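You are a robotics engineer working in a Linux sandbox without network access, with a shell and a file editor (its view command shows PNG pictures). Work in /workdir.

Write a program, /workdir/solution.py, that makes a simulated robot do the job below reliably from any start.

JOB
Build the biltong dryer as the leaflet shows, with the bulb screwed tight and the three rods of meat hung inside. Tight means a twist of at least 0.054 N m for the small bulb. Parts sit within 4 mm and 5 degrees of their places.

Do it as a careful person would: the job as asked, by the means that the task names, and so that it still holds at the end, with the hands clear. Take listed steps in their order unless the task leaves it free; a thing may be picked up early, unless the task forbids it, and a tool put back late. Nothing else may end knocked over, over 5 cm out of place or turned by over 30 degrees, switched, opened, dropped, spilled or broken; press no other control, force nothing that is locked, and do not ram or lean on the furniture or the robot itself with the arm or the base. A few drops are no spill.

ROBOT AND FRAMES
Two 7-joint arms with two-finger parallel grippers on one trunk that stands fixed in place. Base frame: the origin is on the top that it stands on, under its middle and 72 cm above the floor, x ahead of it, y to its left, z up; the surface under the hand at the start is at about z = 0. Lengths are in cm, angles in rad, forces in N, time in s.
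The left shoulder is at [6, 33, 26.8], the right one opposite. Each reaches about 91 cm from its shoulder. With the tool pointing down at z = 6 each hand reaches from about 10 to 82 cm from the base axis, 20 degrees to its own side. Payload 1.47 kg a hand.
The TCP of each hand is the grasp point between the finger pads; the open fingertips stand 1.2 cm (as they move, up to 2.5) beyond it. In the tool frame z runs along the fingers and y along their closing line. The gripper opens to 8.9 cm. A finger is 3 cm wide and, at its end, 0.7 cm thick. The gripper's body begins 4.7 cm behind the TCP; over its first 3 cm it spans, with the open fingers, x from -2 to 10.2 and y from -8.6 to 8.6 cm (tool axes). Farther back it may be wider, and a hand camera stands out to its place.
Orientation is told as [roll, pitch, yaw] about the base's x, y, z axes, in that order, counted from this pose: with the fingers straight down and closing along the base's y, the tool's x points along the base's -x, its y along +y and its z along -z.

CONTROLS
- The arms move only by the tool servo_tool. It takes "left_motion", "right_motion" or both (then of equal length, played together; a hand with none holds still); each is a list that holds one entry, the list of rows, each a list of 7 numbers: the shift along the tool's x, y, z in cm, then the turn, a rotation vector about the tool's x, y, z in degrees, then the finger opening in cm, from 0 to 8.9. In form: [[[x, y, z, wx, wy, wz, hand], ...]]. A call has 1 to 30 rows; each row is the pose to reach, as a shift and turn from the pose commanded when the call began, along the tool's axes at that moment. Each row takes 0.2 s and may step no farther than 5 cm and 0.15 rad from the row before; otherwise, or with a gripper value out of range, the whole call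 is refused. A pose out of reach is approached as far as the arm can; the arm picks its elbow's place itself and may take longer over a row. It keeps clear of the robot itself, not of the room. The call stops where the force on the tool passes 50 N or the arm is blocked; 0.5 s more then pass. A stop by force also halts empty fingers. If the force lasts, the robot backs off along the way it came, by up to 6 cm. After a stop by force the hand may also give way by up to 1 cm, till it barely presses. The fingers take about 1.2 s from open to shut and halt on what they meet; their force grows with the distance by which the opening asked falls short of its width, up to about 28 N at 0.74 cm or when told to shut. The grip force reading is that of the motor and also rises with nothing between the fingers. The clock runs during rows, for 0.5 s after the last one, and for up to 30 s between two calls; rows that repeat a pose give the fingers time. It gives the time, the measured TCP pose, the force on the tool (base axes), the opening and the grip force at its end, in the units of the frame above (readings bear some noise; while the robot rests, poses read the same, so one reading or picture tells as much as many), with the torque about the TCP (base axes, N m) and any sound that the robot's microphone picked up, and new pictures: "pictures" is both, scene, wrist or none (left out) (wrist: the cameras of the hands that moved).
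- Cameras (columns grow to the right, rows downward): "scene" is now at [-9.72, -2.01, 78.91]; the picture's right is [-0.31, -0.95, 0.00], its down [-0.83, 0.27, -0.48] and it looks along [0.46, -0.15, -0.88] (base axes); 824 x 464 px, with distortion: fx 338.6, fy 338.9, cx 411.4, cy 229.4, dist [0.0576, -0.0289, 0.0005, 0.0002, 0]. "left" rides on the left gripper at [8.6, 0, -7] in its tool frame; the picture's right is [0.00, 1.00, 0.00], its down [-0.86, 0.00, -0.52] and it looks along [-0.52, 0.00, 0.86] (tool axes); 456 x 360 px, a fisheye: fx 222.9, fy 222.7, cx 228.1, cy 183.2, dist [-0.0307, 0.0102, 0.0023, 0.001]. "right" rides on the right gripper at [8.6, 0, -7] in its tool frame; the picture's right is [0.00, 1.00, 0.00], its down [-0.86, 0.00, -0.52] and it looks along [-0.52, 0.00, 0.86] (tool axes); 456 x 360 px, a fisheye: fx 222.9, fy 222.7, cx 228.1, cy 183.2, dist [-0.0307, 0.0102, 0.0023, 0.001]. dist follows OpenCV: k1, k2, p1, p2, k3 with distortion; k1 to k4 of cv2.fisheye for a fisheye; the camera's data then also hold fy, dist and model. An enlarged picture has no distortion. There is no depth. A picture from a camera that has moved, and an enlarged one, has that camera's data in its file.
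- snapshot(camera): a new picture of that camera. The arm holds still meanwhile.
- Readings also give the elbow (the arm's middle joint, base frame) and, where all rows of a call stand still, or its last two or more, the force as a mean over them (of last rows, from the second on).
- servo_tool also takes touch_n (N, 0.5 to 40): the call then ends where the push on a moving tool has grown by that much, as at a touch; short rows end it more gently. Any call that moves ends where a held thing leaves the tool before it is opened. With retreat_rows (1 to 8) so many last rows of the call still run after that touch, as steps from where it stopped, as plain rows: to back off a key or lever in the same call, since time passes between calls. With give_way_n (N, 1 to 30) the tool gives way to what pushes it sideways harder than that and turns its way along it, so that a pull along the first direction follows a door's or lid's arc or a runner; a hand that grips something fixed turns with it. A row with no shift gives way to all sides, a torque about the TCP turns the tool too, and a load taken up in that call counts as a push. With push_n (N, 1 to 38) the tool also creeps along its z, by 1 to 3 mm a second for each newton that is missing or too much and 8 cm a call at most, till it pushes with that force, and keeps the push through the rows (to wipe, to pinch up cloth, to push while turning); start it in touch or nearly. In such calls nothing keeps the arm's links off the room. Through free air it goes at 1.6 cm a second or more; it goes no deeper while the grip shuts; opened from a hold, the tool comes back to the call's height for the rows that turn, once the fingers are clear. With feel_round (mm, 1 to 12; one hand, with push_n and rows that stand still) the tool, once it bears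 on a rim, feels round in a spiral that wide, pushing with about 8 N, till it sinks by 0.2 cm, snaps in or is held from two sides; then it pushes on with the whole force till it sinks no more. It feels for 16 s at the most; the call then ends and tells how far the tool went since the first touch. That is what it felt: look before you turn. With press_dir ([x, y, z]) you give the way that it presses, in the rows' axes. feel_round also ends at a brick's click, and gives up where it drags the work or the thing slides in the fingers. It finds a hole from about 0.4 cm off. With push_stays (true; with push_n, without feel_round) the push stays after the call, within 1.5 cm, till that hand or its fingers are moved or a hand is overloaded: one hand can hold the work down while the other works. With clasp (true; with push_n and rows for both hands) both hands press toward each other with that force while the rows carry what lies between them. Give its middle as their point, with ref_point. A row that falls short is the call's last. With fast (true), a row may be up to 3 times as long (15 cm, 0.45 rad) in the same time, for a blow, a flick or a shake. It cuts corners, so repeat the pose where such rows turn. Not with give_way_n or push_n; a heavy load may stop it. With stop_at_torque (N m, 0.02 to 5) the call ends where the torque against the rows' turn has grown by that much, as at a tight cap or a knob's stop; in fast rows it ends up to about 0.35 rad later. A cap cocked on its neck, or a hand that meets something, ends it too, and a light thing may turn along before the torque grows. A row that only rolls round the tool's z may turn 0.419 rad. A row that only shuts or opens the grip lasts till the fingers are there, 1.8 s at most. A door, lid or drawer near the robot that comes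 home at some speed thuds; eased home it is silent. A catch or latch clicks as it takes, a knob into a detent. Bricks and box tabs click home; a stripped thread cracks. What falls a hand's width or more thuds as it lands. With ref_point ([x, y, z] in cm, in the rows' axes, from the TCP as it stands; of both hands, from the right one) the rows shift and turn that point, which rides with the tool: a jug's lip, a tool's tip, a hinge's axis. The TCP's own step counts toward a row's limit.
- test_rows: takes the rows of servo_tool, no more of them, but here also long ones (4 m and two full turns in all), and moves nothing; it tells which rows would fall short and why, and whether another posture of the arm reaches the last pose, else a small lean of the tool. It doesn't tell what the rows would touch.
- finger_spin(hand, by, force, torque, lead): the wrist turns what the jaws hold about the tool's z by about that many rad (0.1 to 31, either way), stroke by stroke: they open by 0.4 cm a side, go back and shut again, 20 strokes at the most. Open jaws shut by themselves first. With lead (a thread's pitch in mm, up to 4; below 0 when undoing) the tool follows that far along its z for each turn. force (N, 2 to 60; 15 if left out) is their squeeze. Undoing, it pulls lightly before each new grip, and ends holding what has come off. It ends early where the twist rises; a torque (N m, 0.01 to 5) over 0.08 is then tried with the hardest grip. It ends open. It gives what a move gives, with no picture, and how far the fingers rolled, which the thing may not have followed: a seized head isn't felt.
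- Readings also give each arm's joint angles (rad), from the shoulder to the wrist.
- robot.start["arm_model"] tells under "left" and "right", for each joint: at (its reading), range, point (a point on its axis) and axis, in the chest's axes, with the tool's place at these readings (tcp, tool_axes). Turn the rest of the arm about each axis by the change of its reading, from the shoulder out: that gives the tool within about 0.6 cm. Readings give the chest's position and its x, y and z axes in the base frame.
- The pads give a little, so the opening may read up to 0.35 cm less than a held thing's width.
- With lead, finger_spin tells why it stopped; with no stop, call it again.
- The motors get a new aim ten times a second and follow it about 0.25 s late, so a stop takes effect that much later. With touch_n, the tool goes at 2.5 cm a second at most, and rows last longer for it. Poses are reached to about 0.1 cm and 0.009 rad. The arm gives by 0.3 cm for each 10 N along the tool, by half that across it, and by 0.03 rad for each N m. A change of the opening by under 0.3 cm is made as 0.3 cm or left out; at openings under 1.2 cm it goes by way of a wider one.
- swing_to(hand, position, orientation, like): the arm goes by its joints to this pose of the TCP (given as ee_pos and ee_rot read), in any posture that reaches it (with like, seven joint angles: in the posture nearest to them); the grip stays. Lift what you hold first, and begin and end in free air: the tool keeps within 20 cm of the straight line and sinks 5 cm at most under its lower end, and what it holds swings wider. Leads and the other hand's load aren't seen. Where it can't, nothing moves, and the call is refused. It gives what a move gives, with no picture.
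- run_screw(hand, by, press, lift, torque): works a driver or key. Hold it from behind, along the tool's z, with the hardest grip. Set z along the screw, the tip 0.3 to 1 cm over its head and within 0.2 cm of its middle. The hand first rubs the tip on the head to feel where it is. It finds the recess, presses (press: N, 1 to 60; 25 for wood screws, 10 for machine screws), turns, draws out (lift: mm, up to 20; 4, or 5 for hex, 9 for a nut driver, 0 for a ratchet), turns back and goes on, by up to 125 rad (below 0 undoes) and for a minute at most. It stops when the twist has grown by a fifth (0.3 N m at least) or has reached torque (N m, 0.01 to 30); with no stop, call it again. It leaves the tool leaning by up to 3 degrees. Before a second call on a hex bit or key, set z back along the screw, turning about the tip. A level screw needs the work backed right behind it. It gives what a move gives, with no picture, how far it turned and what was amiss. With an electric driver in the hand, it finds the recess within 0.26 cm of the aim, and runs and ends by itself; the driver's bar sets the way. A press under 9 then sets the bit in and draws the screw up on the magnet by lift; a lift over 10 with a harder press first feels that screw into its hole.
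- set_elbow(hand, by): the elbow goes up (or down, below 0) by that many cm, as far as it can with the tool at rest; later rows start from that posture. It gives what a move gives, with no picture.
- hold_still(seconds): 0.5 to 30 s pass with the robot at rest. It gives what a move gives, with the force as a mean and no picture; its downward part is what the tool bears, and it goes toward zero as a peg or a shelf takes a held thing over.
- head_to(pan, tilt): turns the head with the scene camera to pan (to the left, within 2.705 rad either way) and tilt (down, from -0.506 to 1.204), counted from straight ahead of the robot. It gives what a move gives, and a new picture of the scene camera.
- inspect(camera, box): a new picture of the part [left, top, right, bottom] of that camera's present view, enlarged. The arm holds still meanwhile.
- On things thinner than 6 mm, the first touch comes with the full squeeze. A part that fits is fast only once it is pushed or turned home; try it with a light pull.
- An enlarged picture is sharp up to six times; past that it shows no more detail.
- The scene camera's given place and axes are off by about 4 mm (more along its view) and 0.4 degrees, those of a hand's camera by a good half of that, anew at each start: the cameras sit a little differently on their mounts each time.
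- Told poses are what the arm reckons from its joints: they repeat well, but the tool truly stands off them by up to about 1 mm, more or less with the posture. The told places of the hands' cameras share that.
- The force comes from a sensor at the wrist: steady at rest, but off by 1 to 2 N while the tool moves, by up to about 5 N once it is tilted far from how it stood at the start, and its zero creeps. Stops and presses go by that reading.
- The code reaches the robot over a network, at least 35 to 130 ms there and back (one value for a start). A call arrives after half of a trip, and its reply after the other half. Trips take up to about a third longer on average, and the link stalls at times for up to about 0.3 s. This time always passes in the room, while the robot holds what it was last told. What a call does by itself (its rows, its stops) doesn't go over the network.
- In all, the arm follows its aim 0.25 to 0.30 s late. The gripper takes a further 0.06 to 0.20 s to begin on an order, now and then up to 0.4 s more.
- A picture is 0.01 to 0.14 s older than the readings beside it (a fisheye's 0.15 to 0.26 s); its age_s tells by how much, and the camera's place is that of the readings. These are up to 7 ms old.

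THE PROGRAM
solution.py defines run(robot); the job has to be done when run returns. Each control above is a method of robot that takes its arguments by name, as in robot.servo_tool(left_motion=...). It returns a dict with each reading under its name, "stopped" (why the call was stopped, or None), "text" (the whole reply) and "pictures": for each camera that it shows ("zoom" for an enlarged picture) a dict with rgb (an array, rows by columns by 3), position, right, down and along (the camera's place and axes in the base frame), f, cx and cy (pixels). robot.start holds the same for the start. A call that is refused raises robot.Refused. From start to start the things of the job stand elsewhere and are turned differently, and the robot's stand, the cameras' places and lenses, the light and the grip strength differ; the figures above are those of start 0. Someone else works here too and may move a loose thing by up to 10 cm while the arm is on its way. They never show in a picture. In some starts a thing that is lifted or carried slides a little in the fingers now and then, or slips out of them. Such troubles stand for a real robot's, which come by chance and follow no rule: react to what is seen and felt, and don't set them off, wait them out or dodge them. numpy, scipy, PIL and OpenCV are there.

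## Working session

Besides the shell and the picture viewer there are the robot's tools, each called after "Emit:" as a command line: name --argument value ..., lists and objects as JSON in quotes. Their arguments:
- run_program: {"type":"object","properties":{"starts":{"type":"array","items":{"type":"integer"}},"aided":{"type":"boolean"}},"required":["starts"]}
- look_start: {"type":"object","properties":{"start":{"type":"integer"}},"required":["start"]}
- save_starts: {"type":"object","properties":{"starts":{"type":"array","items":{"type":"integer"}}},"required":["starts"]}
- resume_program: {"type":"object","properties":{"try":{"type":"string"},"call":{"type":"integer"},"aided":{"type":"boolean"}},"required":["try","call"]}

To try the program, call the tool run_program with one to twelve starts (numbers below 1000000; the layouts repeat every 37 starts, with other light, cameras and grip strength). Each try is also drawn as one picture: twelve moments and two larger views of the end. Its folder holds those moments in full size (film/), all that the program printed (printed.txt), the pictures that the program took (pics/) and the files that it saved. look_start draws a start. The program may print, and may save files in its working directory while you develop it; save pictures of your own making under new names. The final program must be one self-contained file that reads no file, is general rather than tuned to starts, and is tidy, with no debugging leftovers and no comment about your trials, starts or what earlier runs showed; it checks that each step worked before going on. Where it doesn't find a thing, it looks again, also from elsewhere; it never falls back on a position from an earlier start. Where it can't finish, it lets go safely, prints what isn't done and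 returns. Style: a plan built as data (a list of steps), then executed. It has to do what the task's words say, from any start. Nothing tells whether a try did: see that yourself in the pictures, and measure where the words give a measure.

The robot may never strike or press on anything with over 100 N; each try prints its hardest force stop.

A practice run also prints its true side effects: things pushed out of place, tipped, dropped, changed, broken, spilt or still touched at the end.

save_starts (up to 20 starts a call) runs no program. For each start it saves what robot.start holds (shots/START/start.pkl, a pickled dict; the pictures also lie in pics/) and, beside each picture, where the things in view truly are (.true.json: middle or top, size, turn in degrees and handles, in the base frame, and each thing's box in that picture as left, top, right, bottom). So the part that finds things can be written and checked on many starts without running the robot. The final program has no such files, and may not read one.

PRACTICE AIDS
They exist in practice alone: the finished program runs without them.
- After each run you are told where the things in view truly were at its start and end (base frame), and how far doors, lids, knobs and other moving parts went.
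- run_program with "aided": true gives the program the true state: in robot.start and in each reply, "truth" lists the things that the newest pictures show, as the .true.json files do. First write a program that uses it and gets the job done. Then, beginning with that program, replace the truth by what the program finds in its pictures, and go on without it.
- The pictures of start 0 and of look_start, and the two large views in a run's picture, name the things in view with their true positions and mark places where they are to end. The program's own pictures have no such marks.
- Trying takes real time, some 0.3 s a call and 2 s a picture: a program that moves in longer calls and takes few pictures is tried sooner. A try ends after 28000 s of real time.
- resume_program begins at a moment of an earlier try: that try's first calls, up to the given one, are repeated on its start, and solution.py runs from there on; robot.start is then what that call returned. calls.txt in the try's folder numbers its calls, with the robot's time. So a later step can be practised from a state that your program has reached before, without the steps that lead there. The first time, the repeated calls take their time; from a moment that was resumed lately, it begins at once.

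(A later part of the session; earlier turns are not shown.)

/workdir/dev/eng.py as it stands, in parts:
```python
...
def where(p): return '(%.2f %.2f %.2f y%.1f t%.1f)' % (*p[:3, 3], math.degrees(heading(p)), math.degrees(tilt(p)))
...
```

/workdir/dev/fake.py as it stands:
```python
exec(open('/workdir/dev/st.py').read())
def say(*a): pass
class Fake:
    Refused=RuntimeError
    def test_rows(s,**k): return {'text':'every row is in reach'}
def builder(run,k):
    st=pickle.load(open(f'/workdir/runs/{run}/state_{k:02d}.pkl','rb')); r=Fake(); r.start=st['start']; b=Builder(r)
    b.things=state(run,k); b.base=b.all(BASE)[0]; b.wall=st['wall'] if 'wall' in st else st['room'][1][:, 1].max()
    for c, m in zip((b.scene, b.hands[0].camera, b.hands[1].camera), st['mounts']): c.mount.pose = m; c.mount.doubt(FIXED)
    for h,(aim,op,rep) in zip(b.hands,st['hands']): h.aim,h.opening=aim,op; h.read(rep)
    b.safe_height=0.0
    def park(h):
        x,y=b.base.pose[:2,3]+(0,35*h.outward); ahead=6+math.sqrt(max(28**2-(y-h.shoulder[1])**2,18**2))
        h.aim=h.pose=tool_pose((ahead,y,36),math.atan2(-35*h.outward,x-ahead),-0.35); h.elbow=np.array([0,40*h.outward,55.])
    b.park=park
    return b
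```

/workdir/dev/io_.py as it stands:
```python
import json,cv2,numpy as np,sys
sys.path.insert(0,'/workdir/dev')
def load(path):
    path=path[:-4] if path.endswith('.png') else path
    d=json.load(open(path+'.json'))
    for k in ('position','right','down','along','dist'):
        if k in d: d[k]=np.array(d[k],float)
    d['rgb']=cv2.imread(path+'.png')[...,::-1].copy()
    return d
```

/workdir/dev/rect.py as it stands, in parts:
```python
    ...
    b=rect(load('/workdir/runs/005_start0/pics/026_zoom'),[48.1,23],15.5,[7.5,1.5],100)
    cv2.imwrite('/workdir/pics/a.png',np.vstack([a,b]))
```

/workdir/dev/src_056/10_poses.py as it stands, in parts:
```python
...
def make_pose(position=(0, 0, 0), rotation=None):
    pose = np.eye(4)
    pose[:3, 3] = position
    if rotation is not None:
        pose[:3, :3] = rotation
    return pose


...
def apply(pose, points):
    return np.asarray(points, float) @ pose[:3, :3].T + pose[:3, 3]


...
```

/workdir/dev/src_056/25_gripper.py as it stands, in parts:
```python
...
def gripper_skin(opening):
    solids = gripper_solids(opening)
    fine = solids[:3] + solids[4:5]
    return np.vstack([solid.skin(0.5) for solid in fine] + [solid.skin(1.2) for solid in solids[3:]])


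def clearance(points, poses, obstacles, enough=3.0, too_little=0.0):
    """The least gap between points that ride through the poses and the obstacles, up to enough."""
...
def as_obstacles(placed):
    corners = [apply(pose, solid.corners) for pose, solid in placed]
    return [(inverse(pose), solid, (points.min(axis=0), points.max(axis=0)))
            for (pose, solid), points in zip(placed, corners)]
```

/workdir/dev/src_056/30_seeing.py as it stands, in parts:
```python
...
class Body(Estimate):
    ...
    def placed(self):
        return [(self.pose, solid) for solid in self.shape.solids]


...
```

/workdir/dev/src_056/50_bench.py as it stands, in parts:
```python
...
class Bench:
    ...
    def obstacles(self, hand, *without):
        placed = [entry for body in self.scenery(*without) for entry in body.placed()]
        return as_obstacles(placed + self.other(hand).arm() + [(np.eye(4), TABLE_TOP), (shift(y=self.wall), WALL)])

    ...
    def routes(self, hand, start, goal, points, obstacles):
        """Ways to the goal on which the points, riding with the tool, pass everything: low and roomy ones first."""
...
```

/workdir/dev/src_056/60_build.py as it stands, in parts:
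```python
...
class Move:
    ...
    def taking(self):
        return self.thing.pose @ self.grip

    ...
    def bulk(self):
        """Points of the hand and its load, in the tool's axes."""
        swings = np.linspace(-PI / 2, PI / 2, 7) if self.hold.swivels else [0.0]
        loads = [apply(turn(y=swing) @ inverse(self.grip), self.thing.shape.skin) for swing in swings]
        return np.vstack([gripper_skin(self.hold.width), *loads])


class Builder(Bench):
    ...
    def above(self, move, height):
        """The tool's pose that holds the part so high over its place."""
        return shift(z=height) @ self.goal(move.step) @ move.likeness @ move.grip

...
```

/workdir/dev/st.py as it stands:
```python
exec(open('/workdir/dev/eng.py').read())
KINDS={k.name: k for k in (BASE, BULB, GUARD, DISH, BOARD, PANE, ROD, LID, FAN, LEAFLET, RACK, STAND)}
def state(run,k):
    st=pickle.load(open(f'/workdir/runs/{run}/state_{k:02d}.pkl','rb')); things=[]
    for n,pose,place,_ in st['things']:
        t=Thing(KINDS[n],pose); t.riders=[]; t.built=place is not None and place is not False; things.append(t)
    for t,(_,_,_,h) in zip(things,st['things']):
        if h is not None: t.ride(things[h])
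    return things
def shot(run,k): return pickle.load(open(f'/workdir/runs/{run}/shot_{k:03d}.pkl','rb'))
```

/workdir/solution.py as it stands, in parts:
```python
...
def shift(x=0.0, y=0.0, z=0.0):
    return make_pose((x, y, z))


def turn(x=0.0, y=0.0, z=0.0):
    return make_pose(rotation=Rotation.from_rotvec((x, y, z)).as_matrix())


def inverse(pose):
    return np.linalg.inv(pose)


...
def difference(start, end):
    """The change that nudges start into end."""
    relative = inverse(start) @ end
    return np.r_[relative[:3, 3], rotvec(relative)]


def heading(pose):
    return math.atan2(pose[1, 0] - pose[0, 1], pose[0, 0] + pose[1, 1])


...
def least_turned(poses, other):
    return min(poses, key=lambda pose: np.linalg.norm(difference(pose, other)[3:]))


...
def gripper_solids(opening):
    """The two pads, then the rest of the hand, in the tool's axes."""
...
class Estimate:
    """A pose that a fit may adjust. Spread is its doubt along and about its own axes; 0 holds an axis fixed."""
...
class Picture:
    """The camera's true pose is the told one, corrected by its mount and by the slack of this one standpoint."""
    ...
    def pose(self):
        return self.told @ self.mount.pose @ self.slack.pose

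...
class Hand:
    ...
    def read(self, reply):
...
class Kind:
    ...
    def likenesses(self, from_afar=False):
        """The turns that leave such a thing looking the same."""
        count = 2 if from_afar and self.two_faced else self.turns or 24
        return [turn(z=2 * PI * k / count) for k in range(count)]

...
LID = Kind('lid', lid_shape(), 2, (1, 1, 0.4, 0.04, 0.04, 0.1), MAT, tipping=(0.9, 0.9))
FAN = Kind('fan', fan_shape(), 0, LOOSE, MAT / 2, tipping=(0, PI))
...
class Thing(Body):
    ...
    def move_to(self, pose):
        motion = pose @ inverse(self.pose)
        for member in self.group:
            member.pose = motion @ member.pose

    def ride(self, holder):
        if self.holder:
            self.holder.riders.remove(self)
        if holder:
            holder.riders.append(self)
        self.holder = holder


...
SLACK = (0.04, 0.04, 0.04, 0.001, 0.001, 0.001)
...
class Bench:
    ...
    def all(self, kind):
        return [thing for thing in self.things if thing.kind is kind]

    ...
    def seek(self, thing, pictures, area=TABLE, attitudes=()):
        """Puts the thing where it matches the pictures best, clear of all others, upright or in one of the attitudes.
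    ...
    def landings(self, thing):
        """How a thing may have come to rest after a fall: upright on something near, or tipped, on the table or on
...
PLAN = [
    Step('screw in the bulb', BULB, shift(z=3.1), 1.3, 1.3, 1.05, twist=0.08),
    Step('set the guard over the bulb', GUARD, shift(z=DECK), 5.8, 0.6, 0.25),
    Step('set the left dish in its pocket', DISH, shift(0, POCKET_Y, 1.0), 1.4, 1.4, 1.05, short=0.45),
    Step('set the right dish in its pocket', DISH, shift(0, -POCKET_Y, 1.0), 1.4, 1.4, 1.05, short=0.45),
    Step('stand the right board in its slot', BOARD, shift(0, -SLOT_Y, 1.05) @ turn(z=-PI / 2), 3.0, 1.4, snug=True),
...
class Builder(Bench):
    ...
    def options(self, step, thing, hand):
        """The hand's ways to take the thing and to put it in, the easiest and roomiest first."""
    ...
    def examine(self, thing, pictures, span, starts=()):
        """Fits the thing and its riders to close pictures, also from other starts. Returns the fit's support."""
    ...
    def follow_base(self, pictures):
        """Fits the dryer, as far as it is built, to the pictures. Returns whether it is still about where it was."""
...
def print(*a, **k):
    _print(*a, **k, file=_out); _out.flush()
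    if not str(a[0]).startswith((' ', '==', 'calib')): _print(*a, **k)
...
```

```bash
cd /workdir; ls runs/056_start141/pics | grep png | tr '\n' ' ' | fold -w 220 | tail -22; printf 'def run(robot):\n    robot.snapshot(camera="scene")\n' > solution.py
```

```text
000_left.png 000_right.png 000_scene.png 001_scene.png 009_zoom.png 012_left.png 017_left.png 021_left.png 024_zoom.png 029_zoom.png 034_zoom.png 037_right.png 041_right.png 044_right.png 049_zoom.png 052_zoom.png 053_zo
om.png 054_scene.png 063_zoom.png 064_zoom.png 065_left.png 068_zoom.png 071_zoom.png 075_zoom.png 076_zoom.png 077_zoom.png 109_zoom.png 110_zoom.png 111_zoom.png 116_zoom.png 117_zoom.png 120_zoom.png 123_zoom.png 126_
zoom.png 127_zoom.png 128_zoom.png 132_zoom.png 133_zoom.png 134_zoom.png 140_zoom.png 141_zoom.png 142_zoom.png 148_zoom.png 149_zoom.png 151_zoom.png 154_zoom.png 157_zoom.png 158_zoom.png 159_zoom.png 166_zoom.png 167
_zoom.png 168_zoom.png 173_zoom.png 174_zoom.png 177_zoom.png 180_zoom.png 184_zoom.png 185_zoom.png 186_zoom.png 193_zoom.png 194_zoom.png 195_zoom.png 200_zoom.png 201_zoom.png 202_left.png 205_zoom.png 208_zoom.png 21
2_zoom.png 213_zoom.png 214_zoom.png 221_zoom.png 222_zoom.png 223_zoom.png 228_zoom.png 229_zoom.png 230_left.png 232_zoom.png 235_zoom.png 245_zoom.png 246_zoom.png 247_zoom.png 254_zoom.png 255_zoom.png 256_left.png 2
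58_zoom.png 261_zoom.png 264_zoom.png 265_zoom.png 266_zoom.png 274_zoom.png 275_zoom.png 276_zoom.png 281_zoom.png 282_zoom.png 283_left.png 285_zoom.png 289_zoom.png 293_zoom.png 294_zoom.png 295_zoom.png 303_zoom.png 
304_zoom.png 305_zoom.png 314_zoom.png 315_zoom.png 316_right.png 319_zoom.png 322_zoom.png 325_zoom.png 326_zoom.png 327_zoom.png 330_zoom.png 331_zoom.png 332_zoom.png 339_zoom.png 340_zoom.png 341_zoom.png 342_zoom.pn
g 343_zoom.png 344_zoom.png 345_zoom.png 346_zoom.png 352_zoom.png 353_zoom.png 354_right.png 356_zoom.png 359_zoom.png 364_zoom.png 365_zoom.png 366_zoom.png 369_zoom.png 370_zoom.png 371_zoom.png 377_zoom.png 378_zoom.
png 379_zoom.png 380_zoom.png 381_zoom.png 382_zoom.png 383_zoom.png 384_zoom.png 390_zoom.png 391_zoom.png 392_right.png 394_zoom.png 397_zoom.png 401_zoom.png 402_zoom.png 403_zoom.png 406_zoom.png 407_zoom.png 408_zoo
m.png 415_zoom.png 416_zoom.png 417_zoom.png 418_zoom.png 419_zoom.png 420_zoom.png 421_zoom.png 422_zoom.png 430_zoom.png 431_zoom.png 432_zoom.png 433_zoom.png 434_zoom.png 439_zoom.png 440_zoom.png 443_zoom.png 446_zo
om.png 453_zoom.png 454_zoom.png 456_zoom.png 459_zoom.png 463_zoom.png 464_zoom.png 465_zoom.png 471_zoom.png 472_zoom.png 473_zoom.png 482_zoom.png 483_zoom.png 485_zoom.png 488_zoom.png 491_left.png 492_scene.png 495_
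left.png 498_left.png 502_left.png 506_scene.png 507_left.png 508_scene.png 511_left.png 514_left.png 518_left.png 521_scene.png 522_left.png 523_scene.png 536_left.png 545_left.png 550_left.png 554_scene.png 558_zoom.pn
g 562_left.png 565_left.png 568_left.png 572_zoom.png 575_left.png 578_left.png 581_left.png 584_left.png 587_left.png 590_zoom.png 595_zoom.png 598_right.png 601_right.png 604_right.png 608_zoom.png 611_right.png 615_ri
ght.png 618_right.png 622_zoom.png 623_zoom.png 624_scene.png 625_right.png 626_scene.png 630_right.png 637_right.png 642_right.png 651_scene.png 652_right.png 653_scene.png 666_right.png 670_right.png 674_right.png 683_
scene.png 684_right.png 685_scene.png 689_right.png 701_right.png 707_right.png 717_scene.png 721_zoom.png 724_left.png 727_left.png 730_left.png 734_zoom.png 737_left.png 740_left.png 743_left.png 746_left.png 749_left.
png 752_zoom.png 755_zoom.png 758_right.png 763_right.png 767_right.png 770_zoom.png 773_right.png 777_right.png 780_right.png 783_zoom.png 784_zoom.png 785_scene.png 792_zoom.png 793_zoom.png 795_zoom.png 798_zoom.png 8
02_zoom.png 803_zoom.png 804_zoom.png 808_zoom.png 809_zoom.png 810_zoom.png 815_zoom.png 816_zoom.png 817_zoom.png 821_zoom.png 822_zoom.png 823_zoom.png 827_zoom.png 828_zoom.png 829_zoom.png 833_zoom.png 834_zoom.png 
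835_zoom.png 839_zoom.png 840_zoom.png 841_zoom.png 845_zoom.png 846_zoom.png 847_zoom.png 851_zoom.png 852_zoom.png 853_zoom.png 857_zoom.png 858_zoom.png 859_zoom.png 863_zoom.png 864_zoom.png 865_zoom.png 869_zoom.png
 870_zoom.png 871_zoom.png 876_zoom.png 877_zoom.png 878_zoom.png 884_zoom.png 885_zoom.png 886_zoom.png 891_zoom.png 892_zoom.png 893_zoom.png 898_zoom.png 899_zoom.png 901_zoom.png 904_zoom.png 907_zoom.png 908_zoom.pn
g 909_zoom.png 915_zoom.png 916_zoom.png 917_zoom.png 
```

Emit:
resume_program --try "056_start141" --call 436

```text
start 141: the program ran to its end; ended at 782 s after 1 calls; force stops 0; side effects: none; picture: runs/058_start141/film.png
truly, at the start (base frame, cm): dryer base middle [31.0, -3.5, 2.2], turned -90.0 degrees; bulb guard middle [32.4, 24.0, 4.0], turned -94.0 degrees; drip dish middle [29.8, 49.9, 1.8], turned 84.0 degrees; end board middle [47.9, 33.9, 8.1], turned 176.0 degrees; window pane middle [39.3, 34.5, 7.4], turned -94.0 degrees; drip dish middle [27.2, 37.3, 2.0], turned -94.0 degrees; end board middle [52.4, 33.6, 8.1], turned 176.0 degrees; window pane middle [43.5, 34.2, 7.4], turned -94.0 degrees; rod of biltong middle [48.1, -41.9, 8.6], turned -91.0 degrees; rod of biltong middle [52.3, -42.0, 8.6], turned -91.0 degrees; rod of biltong middle [56.5, -42.1, 8.6], turned -91.0 degrees; dryer lid middle [29.3, -47.3, 2.3], turned -151.0 degrees; round fan middle [24.8, 28.5, 2.2], turned -94.0 degrees; small bulb middle [33.6, 30.9, 3.3], turned -94.0 degrees; biltong dryer leaflet middle [53.9, -3.4, 13.3], turned -89.0 degrees; panel rack middle [38.3, 34.6, 1.6], turned -94.0 degrees
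truly, at the end (base frame, cm): dryer base middle [31.0, -3.3, 2.2], turned -90.0 degrees; bulb guard middle [31.2, -3.3, 5.7], turned -127.0 degrees; drip dish middle [31.2, -10.1, 2.3], turned -90.0 degrees; end board middle [31.0, -14.8, 8.4], turned 90.0 degrees; window pane middle [36.6, -3.4, 9.1], turned -90.0 degrees; drip dish middle [31.2, 3.4, 2.3], turned -91.0 degrees; end board middle [31.1, 8.1, 8.4], turned -90.0 degrees; window pane middle [25.5, -3.3, 9.1], turned -90.0 degrees; rod of biltong middle [34.2, -3.4, 10.2], turned -90.0 degrees; rod of biltong middle [27.9, -3.3, 10.2], turned 90.0 degrees; rod of biltong middle [31.0, -3.4, 10.2], turned -90.0 degrees; dryer lid middle [31.1, -3.4, 16.6], turned -90.0 degrees; round fan middle [24.8, 28.5, 2.2], turned -94.0 degrees; small bulb middle [31.1, -3.3, 5.5], turned -101.0 degrees; biltong dryer leaflet middle [53.9, -3.4, 13.3], turned -89.0 degrees; panel rack middle [38.2, 34.6, 1.6], turned -94.0 degrees
```

```bash
cd /workdir; cp dev/solution_056.py solution.py; cat > dev/t70.py <<'E'
import sys,cv2,numpy as np,glob
run=sys.argv[2]; cols=int(sys.argv[1]); ims=[]
for n in sys.argv[3:]:
    f=glob.glob(f'/workdir/runs/{run}/pics/{int(n):03d}_*.png')[0]
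    im=cv2.imread(f); s=400/im.shape[1]; im=cv2.resize(im,None,fx=s,fy=s,interpolation=cv2.INTER_AREA)
    cv2.putText(im,n,(4,14),0,.5,(0,255,255)); ims.append(im)
h=max(i.shape[0] for i in ims);w=400;rows=(len(ims)+cols-1)//cols
M=np.zeros((rows*h,cols*w,3),np.uint8)
for k,i in enumerate(ims): M[k//cols*h:k//cols*h+i.shape[0],k%cols*w:k%cols*w+i.shape[1]]=i
cv2.imwrite('/workdir/pics/a.png',M)
E
python3 dev/t70.py 4 056_start141 792 793 795 798 802 803 804 809 840 876 877 878; awk '$1>745' runs/056_start141/calls.txt | awk '{printf "%s:%s:%s ", $1,$2,substr($4,1,2)} END {print ""}' | fold -w 220
```

```text
746:1336.4:te 747:1336.6:te 748:1336.8:te 749:1343.8:se 750:1345.9:se 751:1346.9:se 752:1346.9:in 753:1347.0:in 754:1349.9:se 755:1350.0:in 756:1352.8:se 757:1354.4:se 758:1354.5:in 759:1354.7:te 760:1359.7:se 761:1360.6
:se 762:1360.6:in 763:1360.7:in 764:1360.7:in 765:1366.2:se 766:1367.2:se 767:1368.0:se 768:1368.0:in 769:1368.1:in 770:1368.2:in 771:1374.2:se 772:1375.3:se 773:1376.2:se 774:1376.3:in 775:1376.3:in 776:1376.4:in 777:13
82.4:se 778:1383.5:se 779:1384.2:se 780:1384.3:in 781:1384.3:in 782:1384.4:in 783:1390.6:se 784:1391.7:se 785:1392.6:se 786:1392.7:in 787:1392.7:in 788:1392.8:in 789:1396.9:se 790:1398.0:se 791:1399.0:se 792:1399.0:in 79
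3:1399.1:in 794:1399.2:in 795:1405.4:se 796:1406.5:se 797:1407.2:se 798:1407.3:in 799:1407.3:in 800:1407.4:in 801:1411.0:se 802:1412.1:se 803:1412.9:se 804:1412.9:in 805:1413.0:in 806:1413.0:in 807:1419.2:se 808:1420.3:s
e 809:1421.1:se 810:1421.2:in 811:1421.2:in 812:1421.3:in 813:1427.8:se 814:1429.0:se 815:1429.9:se 816:1430.0:in 817:1430.0:in 818:1430.1:in 819:1436.2:se 820:1437.3:se 821:1438.3:se 822:1438.4:in 823:1438.4:in 824:1438
.5:in 825:1444.4:se 826:1445.5:se 827:1446.5:se 828:1446.6:in 829:1446.6:in 830:1446.7:in 831:1452.8:se 832:1454.0:se 833:1454.7:se 834:1454.8:in 835:1454.8:in 836:1454.9:in 837:1461.0:se 838:1463.1:se 839:1464.3:se 840:
1465.7:se 841:1466.6:se 842:1466.7:in 843:1466.8:in 844:1466.8:in 845:1471.4:te 846:1478.0:se 847:1479.7:se 848:1480.9:se 849:1480.9:in 850:1481.0:in 851:1481.1:in 852:1491.4:te 853:1491.5:te 854:1491.6:te 855:1496.5:se 
856:1496.6:in 857:1496.6:in 858:1500.5:se 859:1500.5:in 860:1503.4:se 861:1505.3:se 862:1505.4:in 863:1505.6:te 864:1508.5:se 865:1508.6:in 866:1508.7:in 867:1508.7:in 868:1515.9:se 869:1518.2:se 870:1519.2:se 871:1520.6
:se 872:1521.6:se 873:1521.6:in 874:1521.7:in 875:1521.7:in 876:1527.9:te 877:1533.3:se 878:1534.4:se 
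```

View /workdir/pics/a.png

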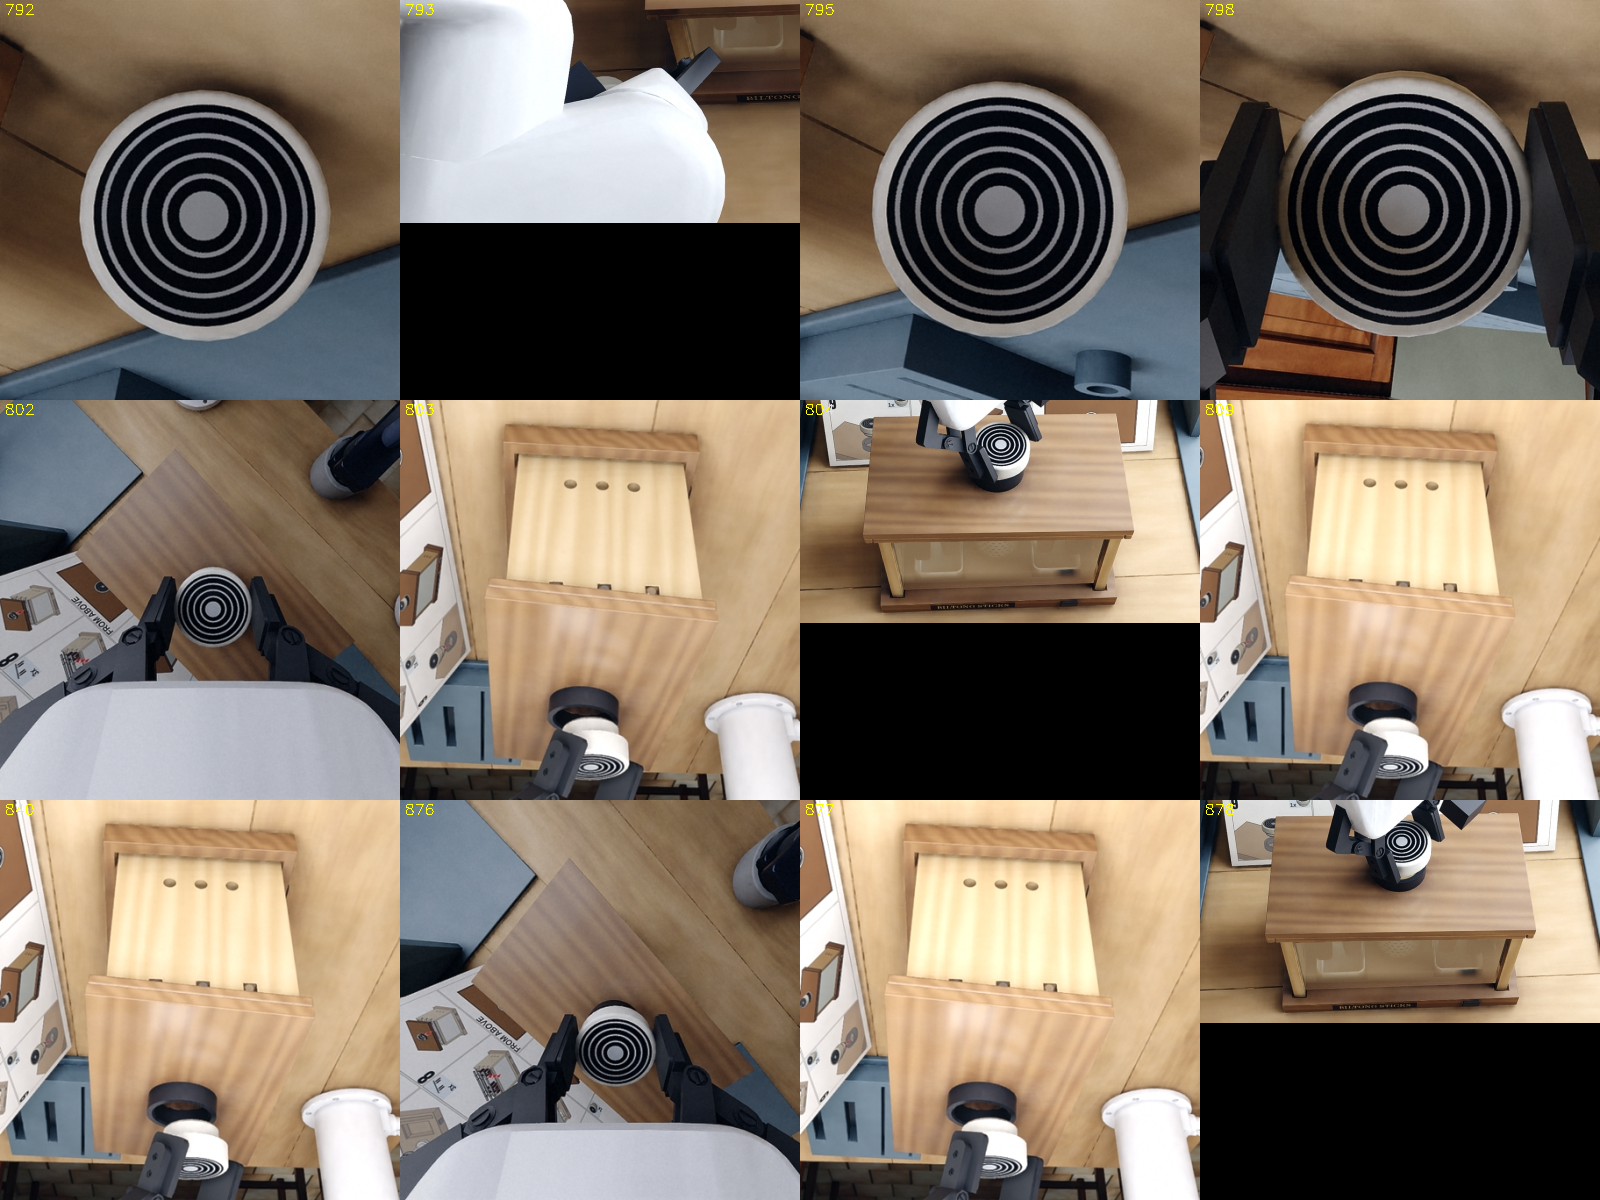

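```bash
cd /workdir; printf 'def run(robot):\n    robot.snapshot(camera="scene")\n' > solution.py; python3 dev/t70.py 4 056_start141 471 472 473 482 483 485 488 491 492 506 623 784
```

```text
(no output)
```

Emit:
resume_program --try "056_start141" --call 454

```text
start 141: the program ran to its end; ended at 814 s after 1 calls; force stops 0; side effects: dry fan is still touched; picture: runs/059_start141/film.png
truly, at the start (base frame, cm): dryer base middle [31.0, -3.5, 2.2], turned -90.0 degrees; bulb guard middle [32.4, 24.0, 4.0], turned -94.0 degrees; drip dish middle [29.8, 49.9, 1.8], turned 84.0 degrees; end board middle [47.9, 33.9, 8.1], turned 176.0 degrees; window pane middle [39.3, 34.5, 7.4], turned -94.0 degrees; drip dish middle [27.2, 37.3, 2.0], turned -94.0 degrees; end board middle [52.4, 33.6, 8.1], turned 176.0 degrees; window pane middle [43.5, 34.2, 7.4], turned -94.0 degrees; rod of biltong middle [48.1, -41.9, 8.6], turned -91.0 degrees; rod of biltong middle [52.3, -42.0, 8.6], turned -91.0 degrees; rod of biltong middle [56.5, -42.1, 8.6], turned -91.0 degrees; dryer lid middle [29.3, -47.3, 2.3], turned -151.0 degrees; round fan middle [24.8, 28.5, 2.2], turned -94.0 degrees; small bulb middle [33.6, 30.9, 3.3], turned -94.0 degrees; biltong dryer leaflet middle [53.9, -3.4, 13.3], turned -89.0 degrees; panel rack middle [38.3, 34.6, 1.6], turned -94.0 degrees
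truly, at the end (base frame, cm): dryer base middle [31.0, -3.3, 2.2], turned -90.0 degrees; bulb guard middle [31.2, -3.3, 5.7], turned -127.0 degrees; drip dish middle [31.2, -10.1, 2.3], turned -90.0 degrees; end board middle [31.0, -14.8, 8.4], turned 90.0 degrees; drip dish middle [31.2, 3.4, 2.3], turned -91.0 degrees; end board middle [31.1, 8.1, 8.4], turned -90.0 degrees; window pane middle [25.5, -3.3, 9.1], turned -90.0 degrees; rod of biltong middle [27.9, -3.3, 10.2], turned 90.0 degrees; rod of biltong middle [31.1, -3.4, 10.2], turned -90.0 degrees; dryer lid middle [31.1, -3.4, 16.6], turned -90.0 degrees; round fan middle [31.2, -3.4, 21.0], turned -94.0 degrees; biltong dryer leaflet middle [53.9, -3.4, 13.3], turned -89.0 degrees; rod stand middle [43.1, -41.8, 7.1], turned -91.0 degrees; panel rack middle [38.2, 34.6, 1.6], turned -94.0 degrees
```

View /workdir/pics/a.png

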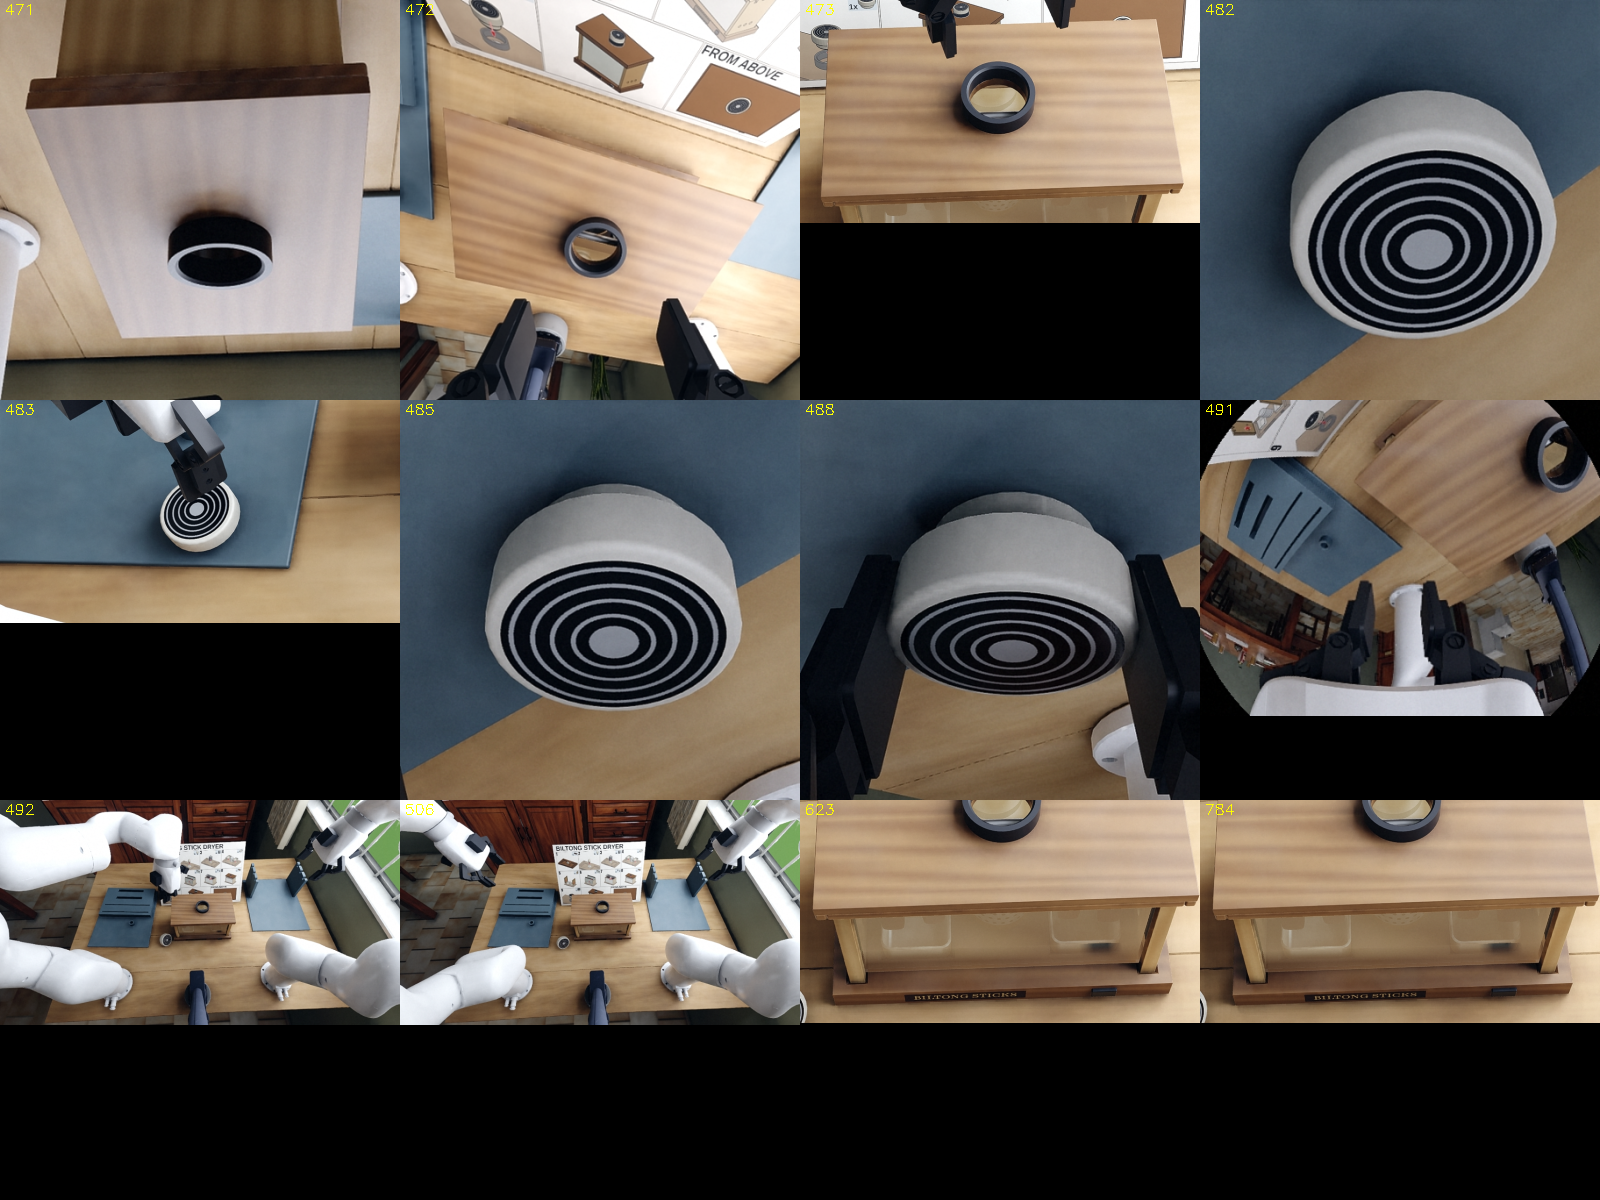

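```bash
cd /workdir; cp dev/solution_056.py solution.py; cat > dev/t71.py <<'E'
exec(open('/workdir/dev/fake.py').read())
b=builder('057_start141',12)
R='/workdir/runs/056_start141/pics/'
def pic(n,cam):
    d=load(glob.glob(R+'%03d_*.png'%n)[0]); c={'s':b.scene,'l':b.hands[0].camera,'r':b.hands[1].camera}[cam]
    p=Picture(d,c.mount,Estimate(np.eye(4),SLACK))
    if cam!='s':
        h=b.hands[cam=='r']
        if 'model' in d: p.screens=[(p.told@inverse(h.camera_place),s) for s in gripper_solids(8.9)]
    return p
lid=b.all(LID)[0]; lid.ride(None)
b.base.move_to(shift(31.15,-3.33,0)@turn(z=heading(b.base.pose)+0.03)); 
for ns in (((471,'l'),(472,'r'),(473,'s')),((590,'l'),(622,'r'),(623,'s')),((752,'l'),(783,'r'),(784,'s')),((803,'r'),(804,'s')),((915,'l'),(916,'r'),(917,'s'))):
    ps=[pic(*n) for n in ns]
    lid.pose=least_turned(b.goal(PLAN[11])@LID.likenesses(),lid.pose)
    b.follow_base(ps)
    goal=least_turned(b.goal(PLAN[11])@LID.likenesses(),lid.pose)
    lid.pose=goal
    for p in ps: p.number=0
    s=b.examine(lid,ps,0.5,[shift(z=.4)@goal])
    print(ns,'%.2f'%s,difference(goal,lid.pose))
fan=b.all(FAN)[0]; fan.handled=True; fan.pose=shift(27,10,0)
ps=[pic(491,'l'),pic(492,'s'),pic(495,'l'),pic(498,'l'),pic(502,'l'),pic(506,'s')]
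for p in ps: p.slack=Estimate(np.eye(4))
print(b.seek(fan,ps,((9,45),(-8,28)),b.landings(fan)),where(fan.pose),fan.pose[:3,2])
found=fan.pose
for h in b.hands: b.park(h)
for h in b.hands: print(h.side,len(b.options(PLAN[12],fan,h)))
ps=[pic(792,'l'),pic(795,'l')]
for p in ps: p.number=0
b.examine(fan,ps,1.0); print(where(fan.pose),fan.pose[:3,2])
for h in b.hands: print(h.side,len(b.options(PLAN[12],fan,h)))
E
grep -n "^def where\|^def tilt" dev/eng.py; time python3 dev/t71.py
```

```text
52:def where(p): return '(%.2f %.2f %.2f y%.1f t%.1f)' % (*p[:3, 3], math.degrees(heading(p)), math.degrees(tilt(p)))
53:def tilt(pose): return math.acos(np.clip(pose[2, 2], -1, 1))
   base 0.65 (31.17 -3.35 -0.00 y-0.2 t0.0)
   examine lid 0.86 0.86 (31.17 -3.35 15.10 y-0.2 t0.0) -> (31.16 -3.39 15.00 y-0.1 t0.0) 0
((471, 'l'), (472, 'r'), (473, 's')) 0.86 [-0.006 -0.036 -0.096 -0.    -0.     0.002]
   base 0.80 (31.13 -3.34 -0.01 y-0.3 t0.1)
   examine lid 0.90 0.90 (31.10 -3.36 15.09 y-0.3 t0.1) -> (31.13 -3.31 15.12 y-0.1 t0.1) 0
((590, 'l'), (622, 'r'), (623, 's')) 0.90 [ 0.022  0.057  0.028 -0.     0.     0.004]
   base 0.80 (31.13 -3.36 -0.02 y-0.3 t0.2)
   examine lid 0.89 0.89 (31.09 -3.39 15.08 y-0.3 t0.2) -> (31.12 -3.31 15.10 y-0.0 t0.2) 0
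((752, 'l'), (783, 'r'), (784, 's')) 0.89 [0.03  0.082 0.027 0.001 0.001 0.004]
   base 0.75 (31.17 -3.28 -0.02 y-0.3 t0.2)
   examine lid 0.58 0.76 (31.11 -3.28 15.08 y-0.3 t0.2) -> (31.55 -3.17 15.37 y-1.6 t3.5) 0
((803, 'r'), (804, 's')) 0.76 [ 0.441  0.112  0.287 -0.002  0.065 -0.022]
   base 0.00 (31.17 -3.28 -0.02 y-0.3 t0.2)
   base 0.00 (31.17 -3.28 -0.02 y-0.3 t0.2)
   examine lid 0.70 0.70 (31.11 -3.28 15.08 y-0.3 t0.2) -> (31.31 -3.16 15.43 y-1.2 t3.5) 0
((915, 'l'), (916, 'r'), (917, 's')) 0.70 [ 0.198  0.126  0.348  0.001  0.064 -0.016]
   cand fan 0.13 0.37 (23.17 14.11 0.23 y-0.0 t1.6)
   cand fan 0.13 0.29 (44.71 -5.86 17.27 y8.6 t13.6)
   cand fan 0.10 0.36 (29.30 -2.76 17.40 y34.2 t6.1)
   cand fan 0.28 0.55 (42.48 0.96 5.01 y-9.6 t90.8)
   cand fan 0.26 0.36 (42.62 2.58 5.09 y-6.5 t94.6)
   cand fan 0.23 0.40 (42.15 1.47 4.27 y-3.0 t70.4)
   cand fan 0.23 0.35 (42.89 1.23 5.93 y-1.8 t105.0)
   cand fan 0.23 0.45 (41.13 10.57 4.00 y-1.2 t95.9)
   cand fan 0.23 0.38 (42.12 0.45 3.94 y-10.5 t73.0)
   cand fan 0.22 0.41 (43.37 0.33 5.38 y-13.0 t115.2)
   cand fan 0.22 0.35 (42.39 0.22 1.79 y-20.0 t79.2)
   cand fan 0.22 0.48 (42.26 2.86 4.23 y-15.4 t72.2)
   cand fan 0.22 0.54 (41.30 -1.06 3.79 y1.5 t85.1)
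   cand fan 0.22 0.43 (41.93 -1.74 3.17 y-8.6 t96.8)
   cand fan 0.22 0.43 (42.34 2.00 3.52 y-8.2 t66.2)
   cand fan 0.21 0.58 (21.22 13.64 4.19 y33.5 t116.7)
   cand fan 0.20 0.45 (42.25 0.14 3.68 y-0.2 t100.3)
   cand fan 0.20 0.37 (41.62 2.44 3.58 y-0.4 t103.0)
   cand fan 0.20 0.46 (42.27 1.97 4.67 y-4.9 t107.1)
   cand fan 0.20 0.51 (41.37 9.43 0.89 y0.6 t71.9)
   cand fan 0.18 0.51 (41.43 9.40 0.73 y0.6 t71.2)
   cand fan 0.17 0.40 (21.21 14.01 4.00 y9.3 t145.6)
   cand fan 0.17 0.48 (24.82 15.31 2.53 y-147.1 t66.0)
   cand fan 0.17 0.37 (40.63 -8.53 4.81 y-0.6 t75.1)
   cand fan 0.17 0.43 (41.82 11.56 5.27 y0.8 t94.8)
   cand fan 0.17 0.49 (43.94 19.50 5.47 y-55.7 t107.3)
   cand fan 0.17 0.42 (21.26 14.57 4.32 y15.6 t139.5)
True (21.22 13.64 4.19 y3.5 t116.7) [ 0.743  0.496 -0.45 ]
left 0
right 0
   examine fan 0.78 (21.22 13.64 4.19 y3.5 t116.7) -> (20.66 13.88 3.77 y1.7 t116.7) 0
(20.66 13.88 3.77 y1.7 t116.7) [ 0.754  0.479 -0.45 ]
left 0
right 0
real	0m38.070s
user	0m38.628s
sys	0m0.170s
```

```bash
cd /workdir; for d in runs/0{2,3,4,5}*_start*; do case $d in *032_*|*033_*|*034_*|*035_*|*036_*|*055_*) continue;; esac; n=$(grep -c "slipped" $d/printed.txt 2>/dev/null); [ "$n" != "0" ] && [ -n "$n" ] && echo -n "${d#runs/}:$n "; done; echo; du -sh runs; df -h /workdir | tail -1
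```

```text
021_start4:1 021_start6:1 022_start16:1 022_start19:1 022_start24:1 022_start25:1 037_start67:2 037_start68:1 037_start70:2 037_start71:1 040_start105:1 040_start75:1 040_start76:1 040_start96:1 046_start110:1 046_start111:1 046_start112:1 046_start115:2 046_start116:2 056_start139:1 056_start141:3 057_start139:2 057_start141:2 
12G	runs
/dev/vda        252G   13G   69G  16% /
```

```bash
cd /workdir; cat > dev/t72.py <<'E'
exec(open('/workdir/dev/fake.py').read())
b=builder('057_start141',12)
R='/workdir/runs/056_start141/pics/'
def pic(n,cam):
    d=load(glob.glob(R+'%03d_*.png'%n)[0]); c={'s':b.scene,'l':b.hands[0].camera,'r':b.hands[1].camera}[cam]
    p=Picture(d,c.mount,Estimate(np.eye(4),SLACK)); p.number=n
    return p
b.base.move_to(shift(31.15,-3.33,0)@turn(z=heading(b.base.pose)+0.03))
h=b.hands[0]
for k in b.hands: b.park(k)
fan=b.all(FAN)[0]
ax=np.array([-.754,-.479,.45]); fan.pose=make_pose(np.array([20.66,13.88,3.77])-3*ax,Rotation.align_vectors([ax],[[0,0,1]])[0].as_matrix())
ps=[pic(792,'l'),pic(795,'l')]
b.examine(fan,ps,1.0); print(where(fan.pose),fan.pose[:3,2])
for k in b.hands: print(k.side,len(b.options(PLAN[12],fan,k)))
mv=b.options(PLAN[12],fan,h)
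for m in mv[:6]: print('opt',m.taking[:3,3],m.taking[:3,2],m.taking[:3,0])
print('cam at grip',pic(798,'l').told[:3,3],'at dryer',pic(802,'l').told[:3,3])
m=min(mv,key=lambda m:np.linalg.norm((m.taking@h.camera_place)[:3,3]-pic(798,'l').told[:3,3])); print((m.taking@h.camera_place)[:3,3], (b.above(m,2.55)@h.camera_place)[:3,3])
h.aim=h.pose=m.taking
lid=as_obstacles(b.all(LID)[0].placed())
way=next(b.routes(h,m.taking,b.above(m,2.55),m.bulk(),b.obstacles(h,fan)))
for p in way: print(p[:3,3],'%.2f %.2f'%(clearance(gripper_skin(5.55),[p],lid,9,-9),clearance(apply(inverse(m.grip),fan.shape.skin),[p],lid,9,-9)))
E
time python3 dev/t72.py
```

```text
   examine fan 0.67 (22.92 15.32 2.42 y0.0 t63.3) -> (23.28 15.95 1.54 y-3.5 t68.1) 795
(23.28 15.95 1.54 y-3.5 t68.1) [-0.831 -0.413  0.373]
left 6
right 10
opt [20.306 14.476  3.72 ] [ 0.34   0.168 -0.925] [-0.828 -0.412 -0.379]
opt [20.306 14.476  3.72 ] [ 0.34   0.168 -0.925] [0.828 0.412 0.379]
opt [20.388 14.289  3.695] [ 0.265  0.339 -0.903] [0.901 0.247 0.357]
opt [20.388 14.289  3.695] [ 0.265  0.339 -0.903] [-0.901 -0.247 -0.357]
opt [20.281 14.463  2.881] [ 0.555  0.276 -0.785] [0.702 0.35  0.62 ]
opt [20.281 14.463  2.881] [ 0.555  0.276 -0.785] [-0.702 -0.35  -0.62 ]
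cam at grip [12.76  7.13  5.75] at dryer [28.35 -6.25 33.34]
[10.817  9.746  6.994] [31.036 -3.415 34.441]
[20.306 14.476  3.72 ] 1.93 9.00
[20.306 14.476  7.387] 1.47 6.22
[20.306 14.476 11.053] 0.64 3.66
[20.306 14.476 14.72 ] 0.96 2.67
[20.306 14.476 18.387] 1.48 2.67
[20.306 14.476 22.053] 2.80 2.98
[20.306 14.476 25.72 ] 6.46 4.99
[20.306 14.476 25.72 ] 6.46 4.99
[20.306 14.476 25.72 ] 6.46 4.99
[21.513 12.772 25.72 ] 6.53 4.64
[22.708 11.059 25.72 ] 6.63 4.43
[23.892  9.338 25.72 ] 6.77 4.28
[25.064  7.609 25.72 ] 6.17 4.20
[26.224  5.871 25.72 ] 5.06 4.19
[27.373  4.125 25.72 ] 4.94 3.49
[28.51   2.371 25.72 ] 4.86 2.85
[29.636  0.609 25.72 ] 4.73 2.97
[30.75  -1.161 25.72 ] 4.74 3.22
[31.852 -2.939 25.72 ] 4.80 3.54
[31.852 -2.939 25.72 ] 4.80 3.54
[31.852 -2.939 23.384] 2.47 1.20
real	0m3.748s
user	0m3.833s
sys	0m0.084s
```

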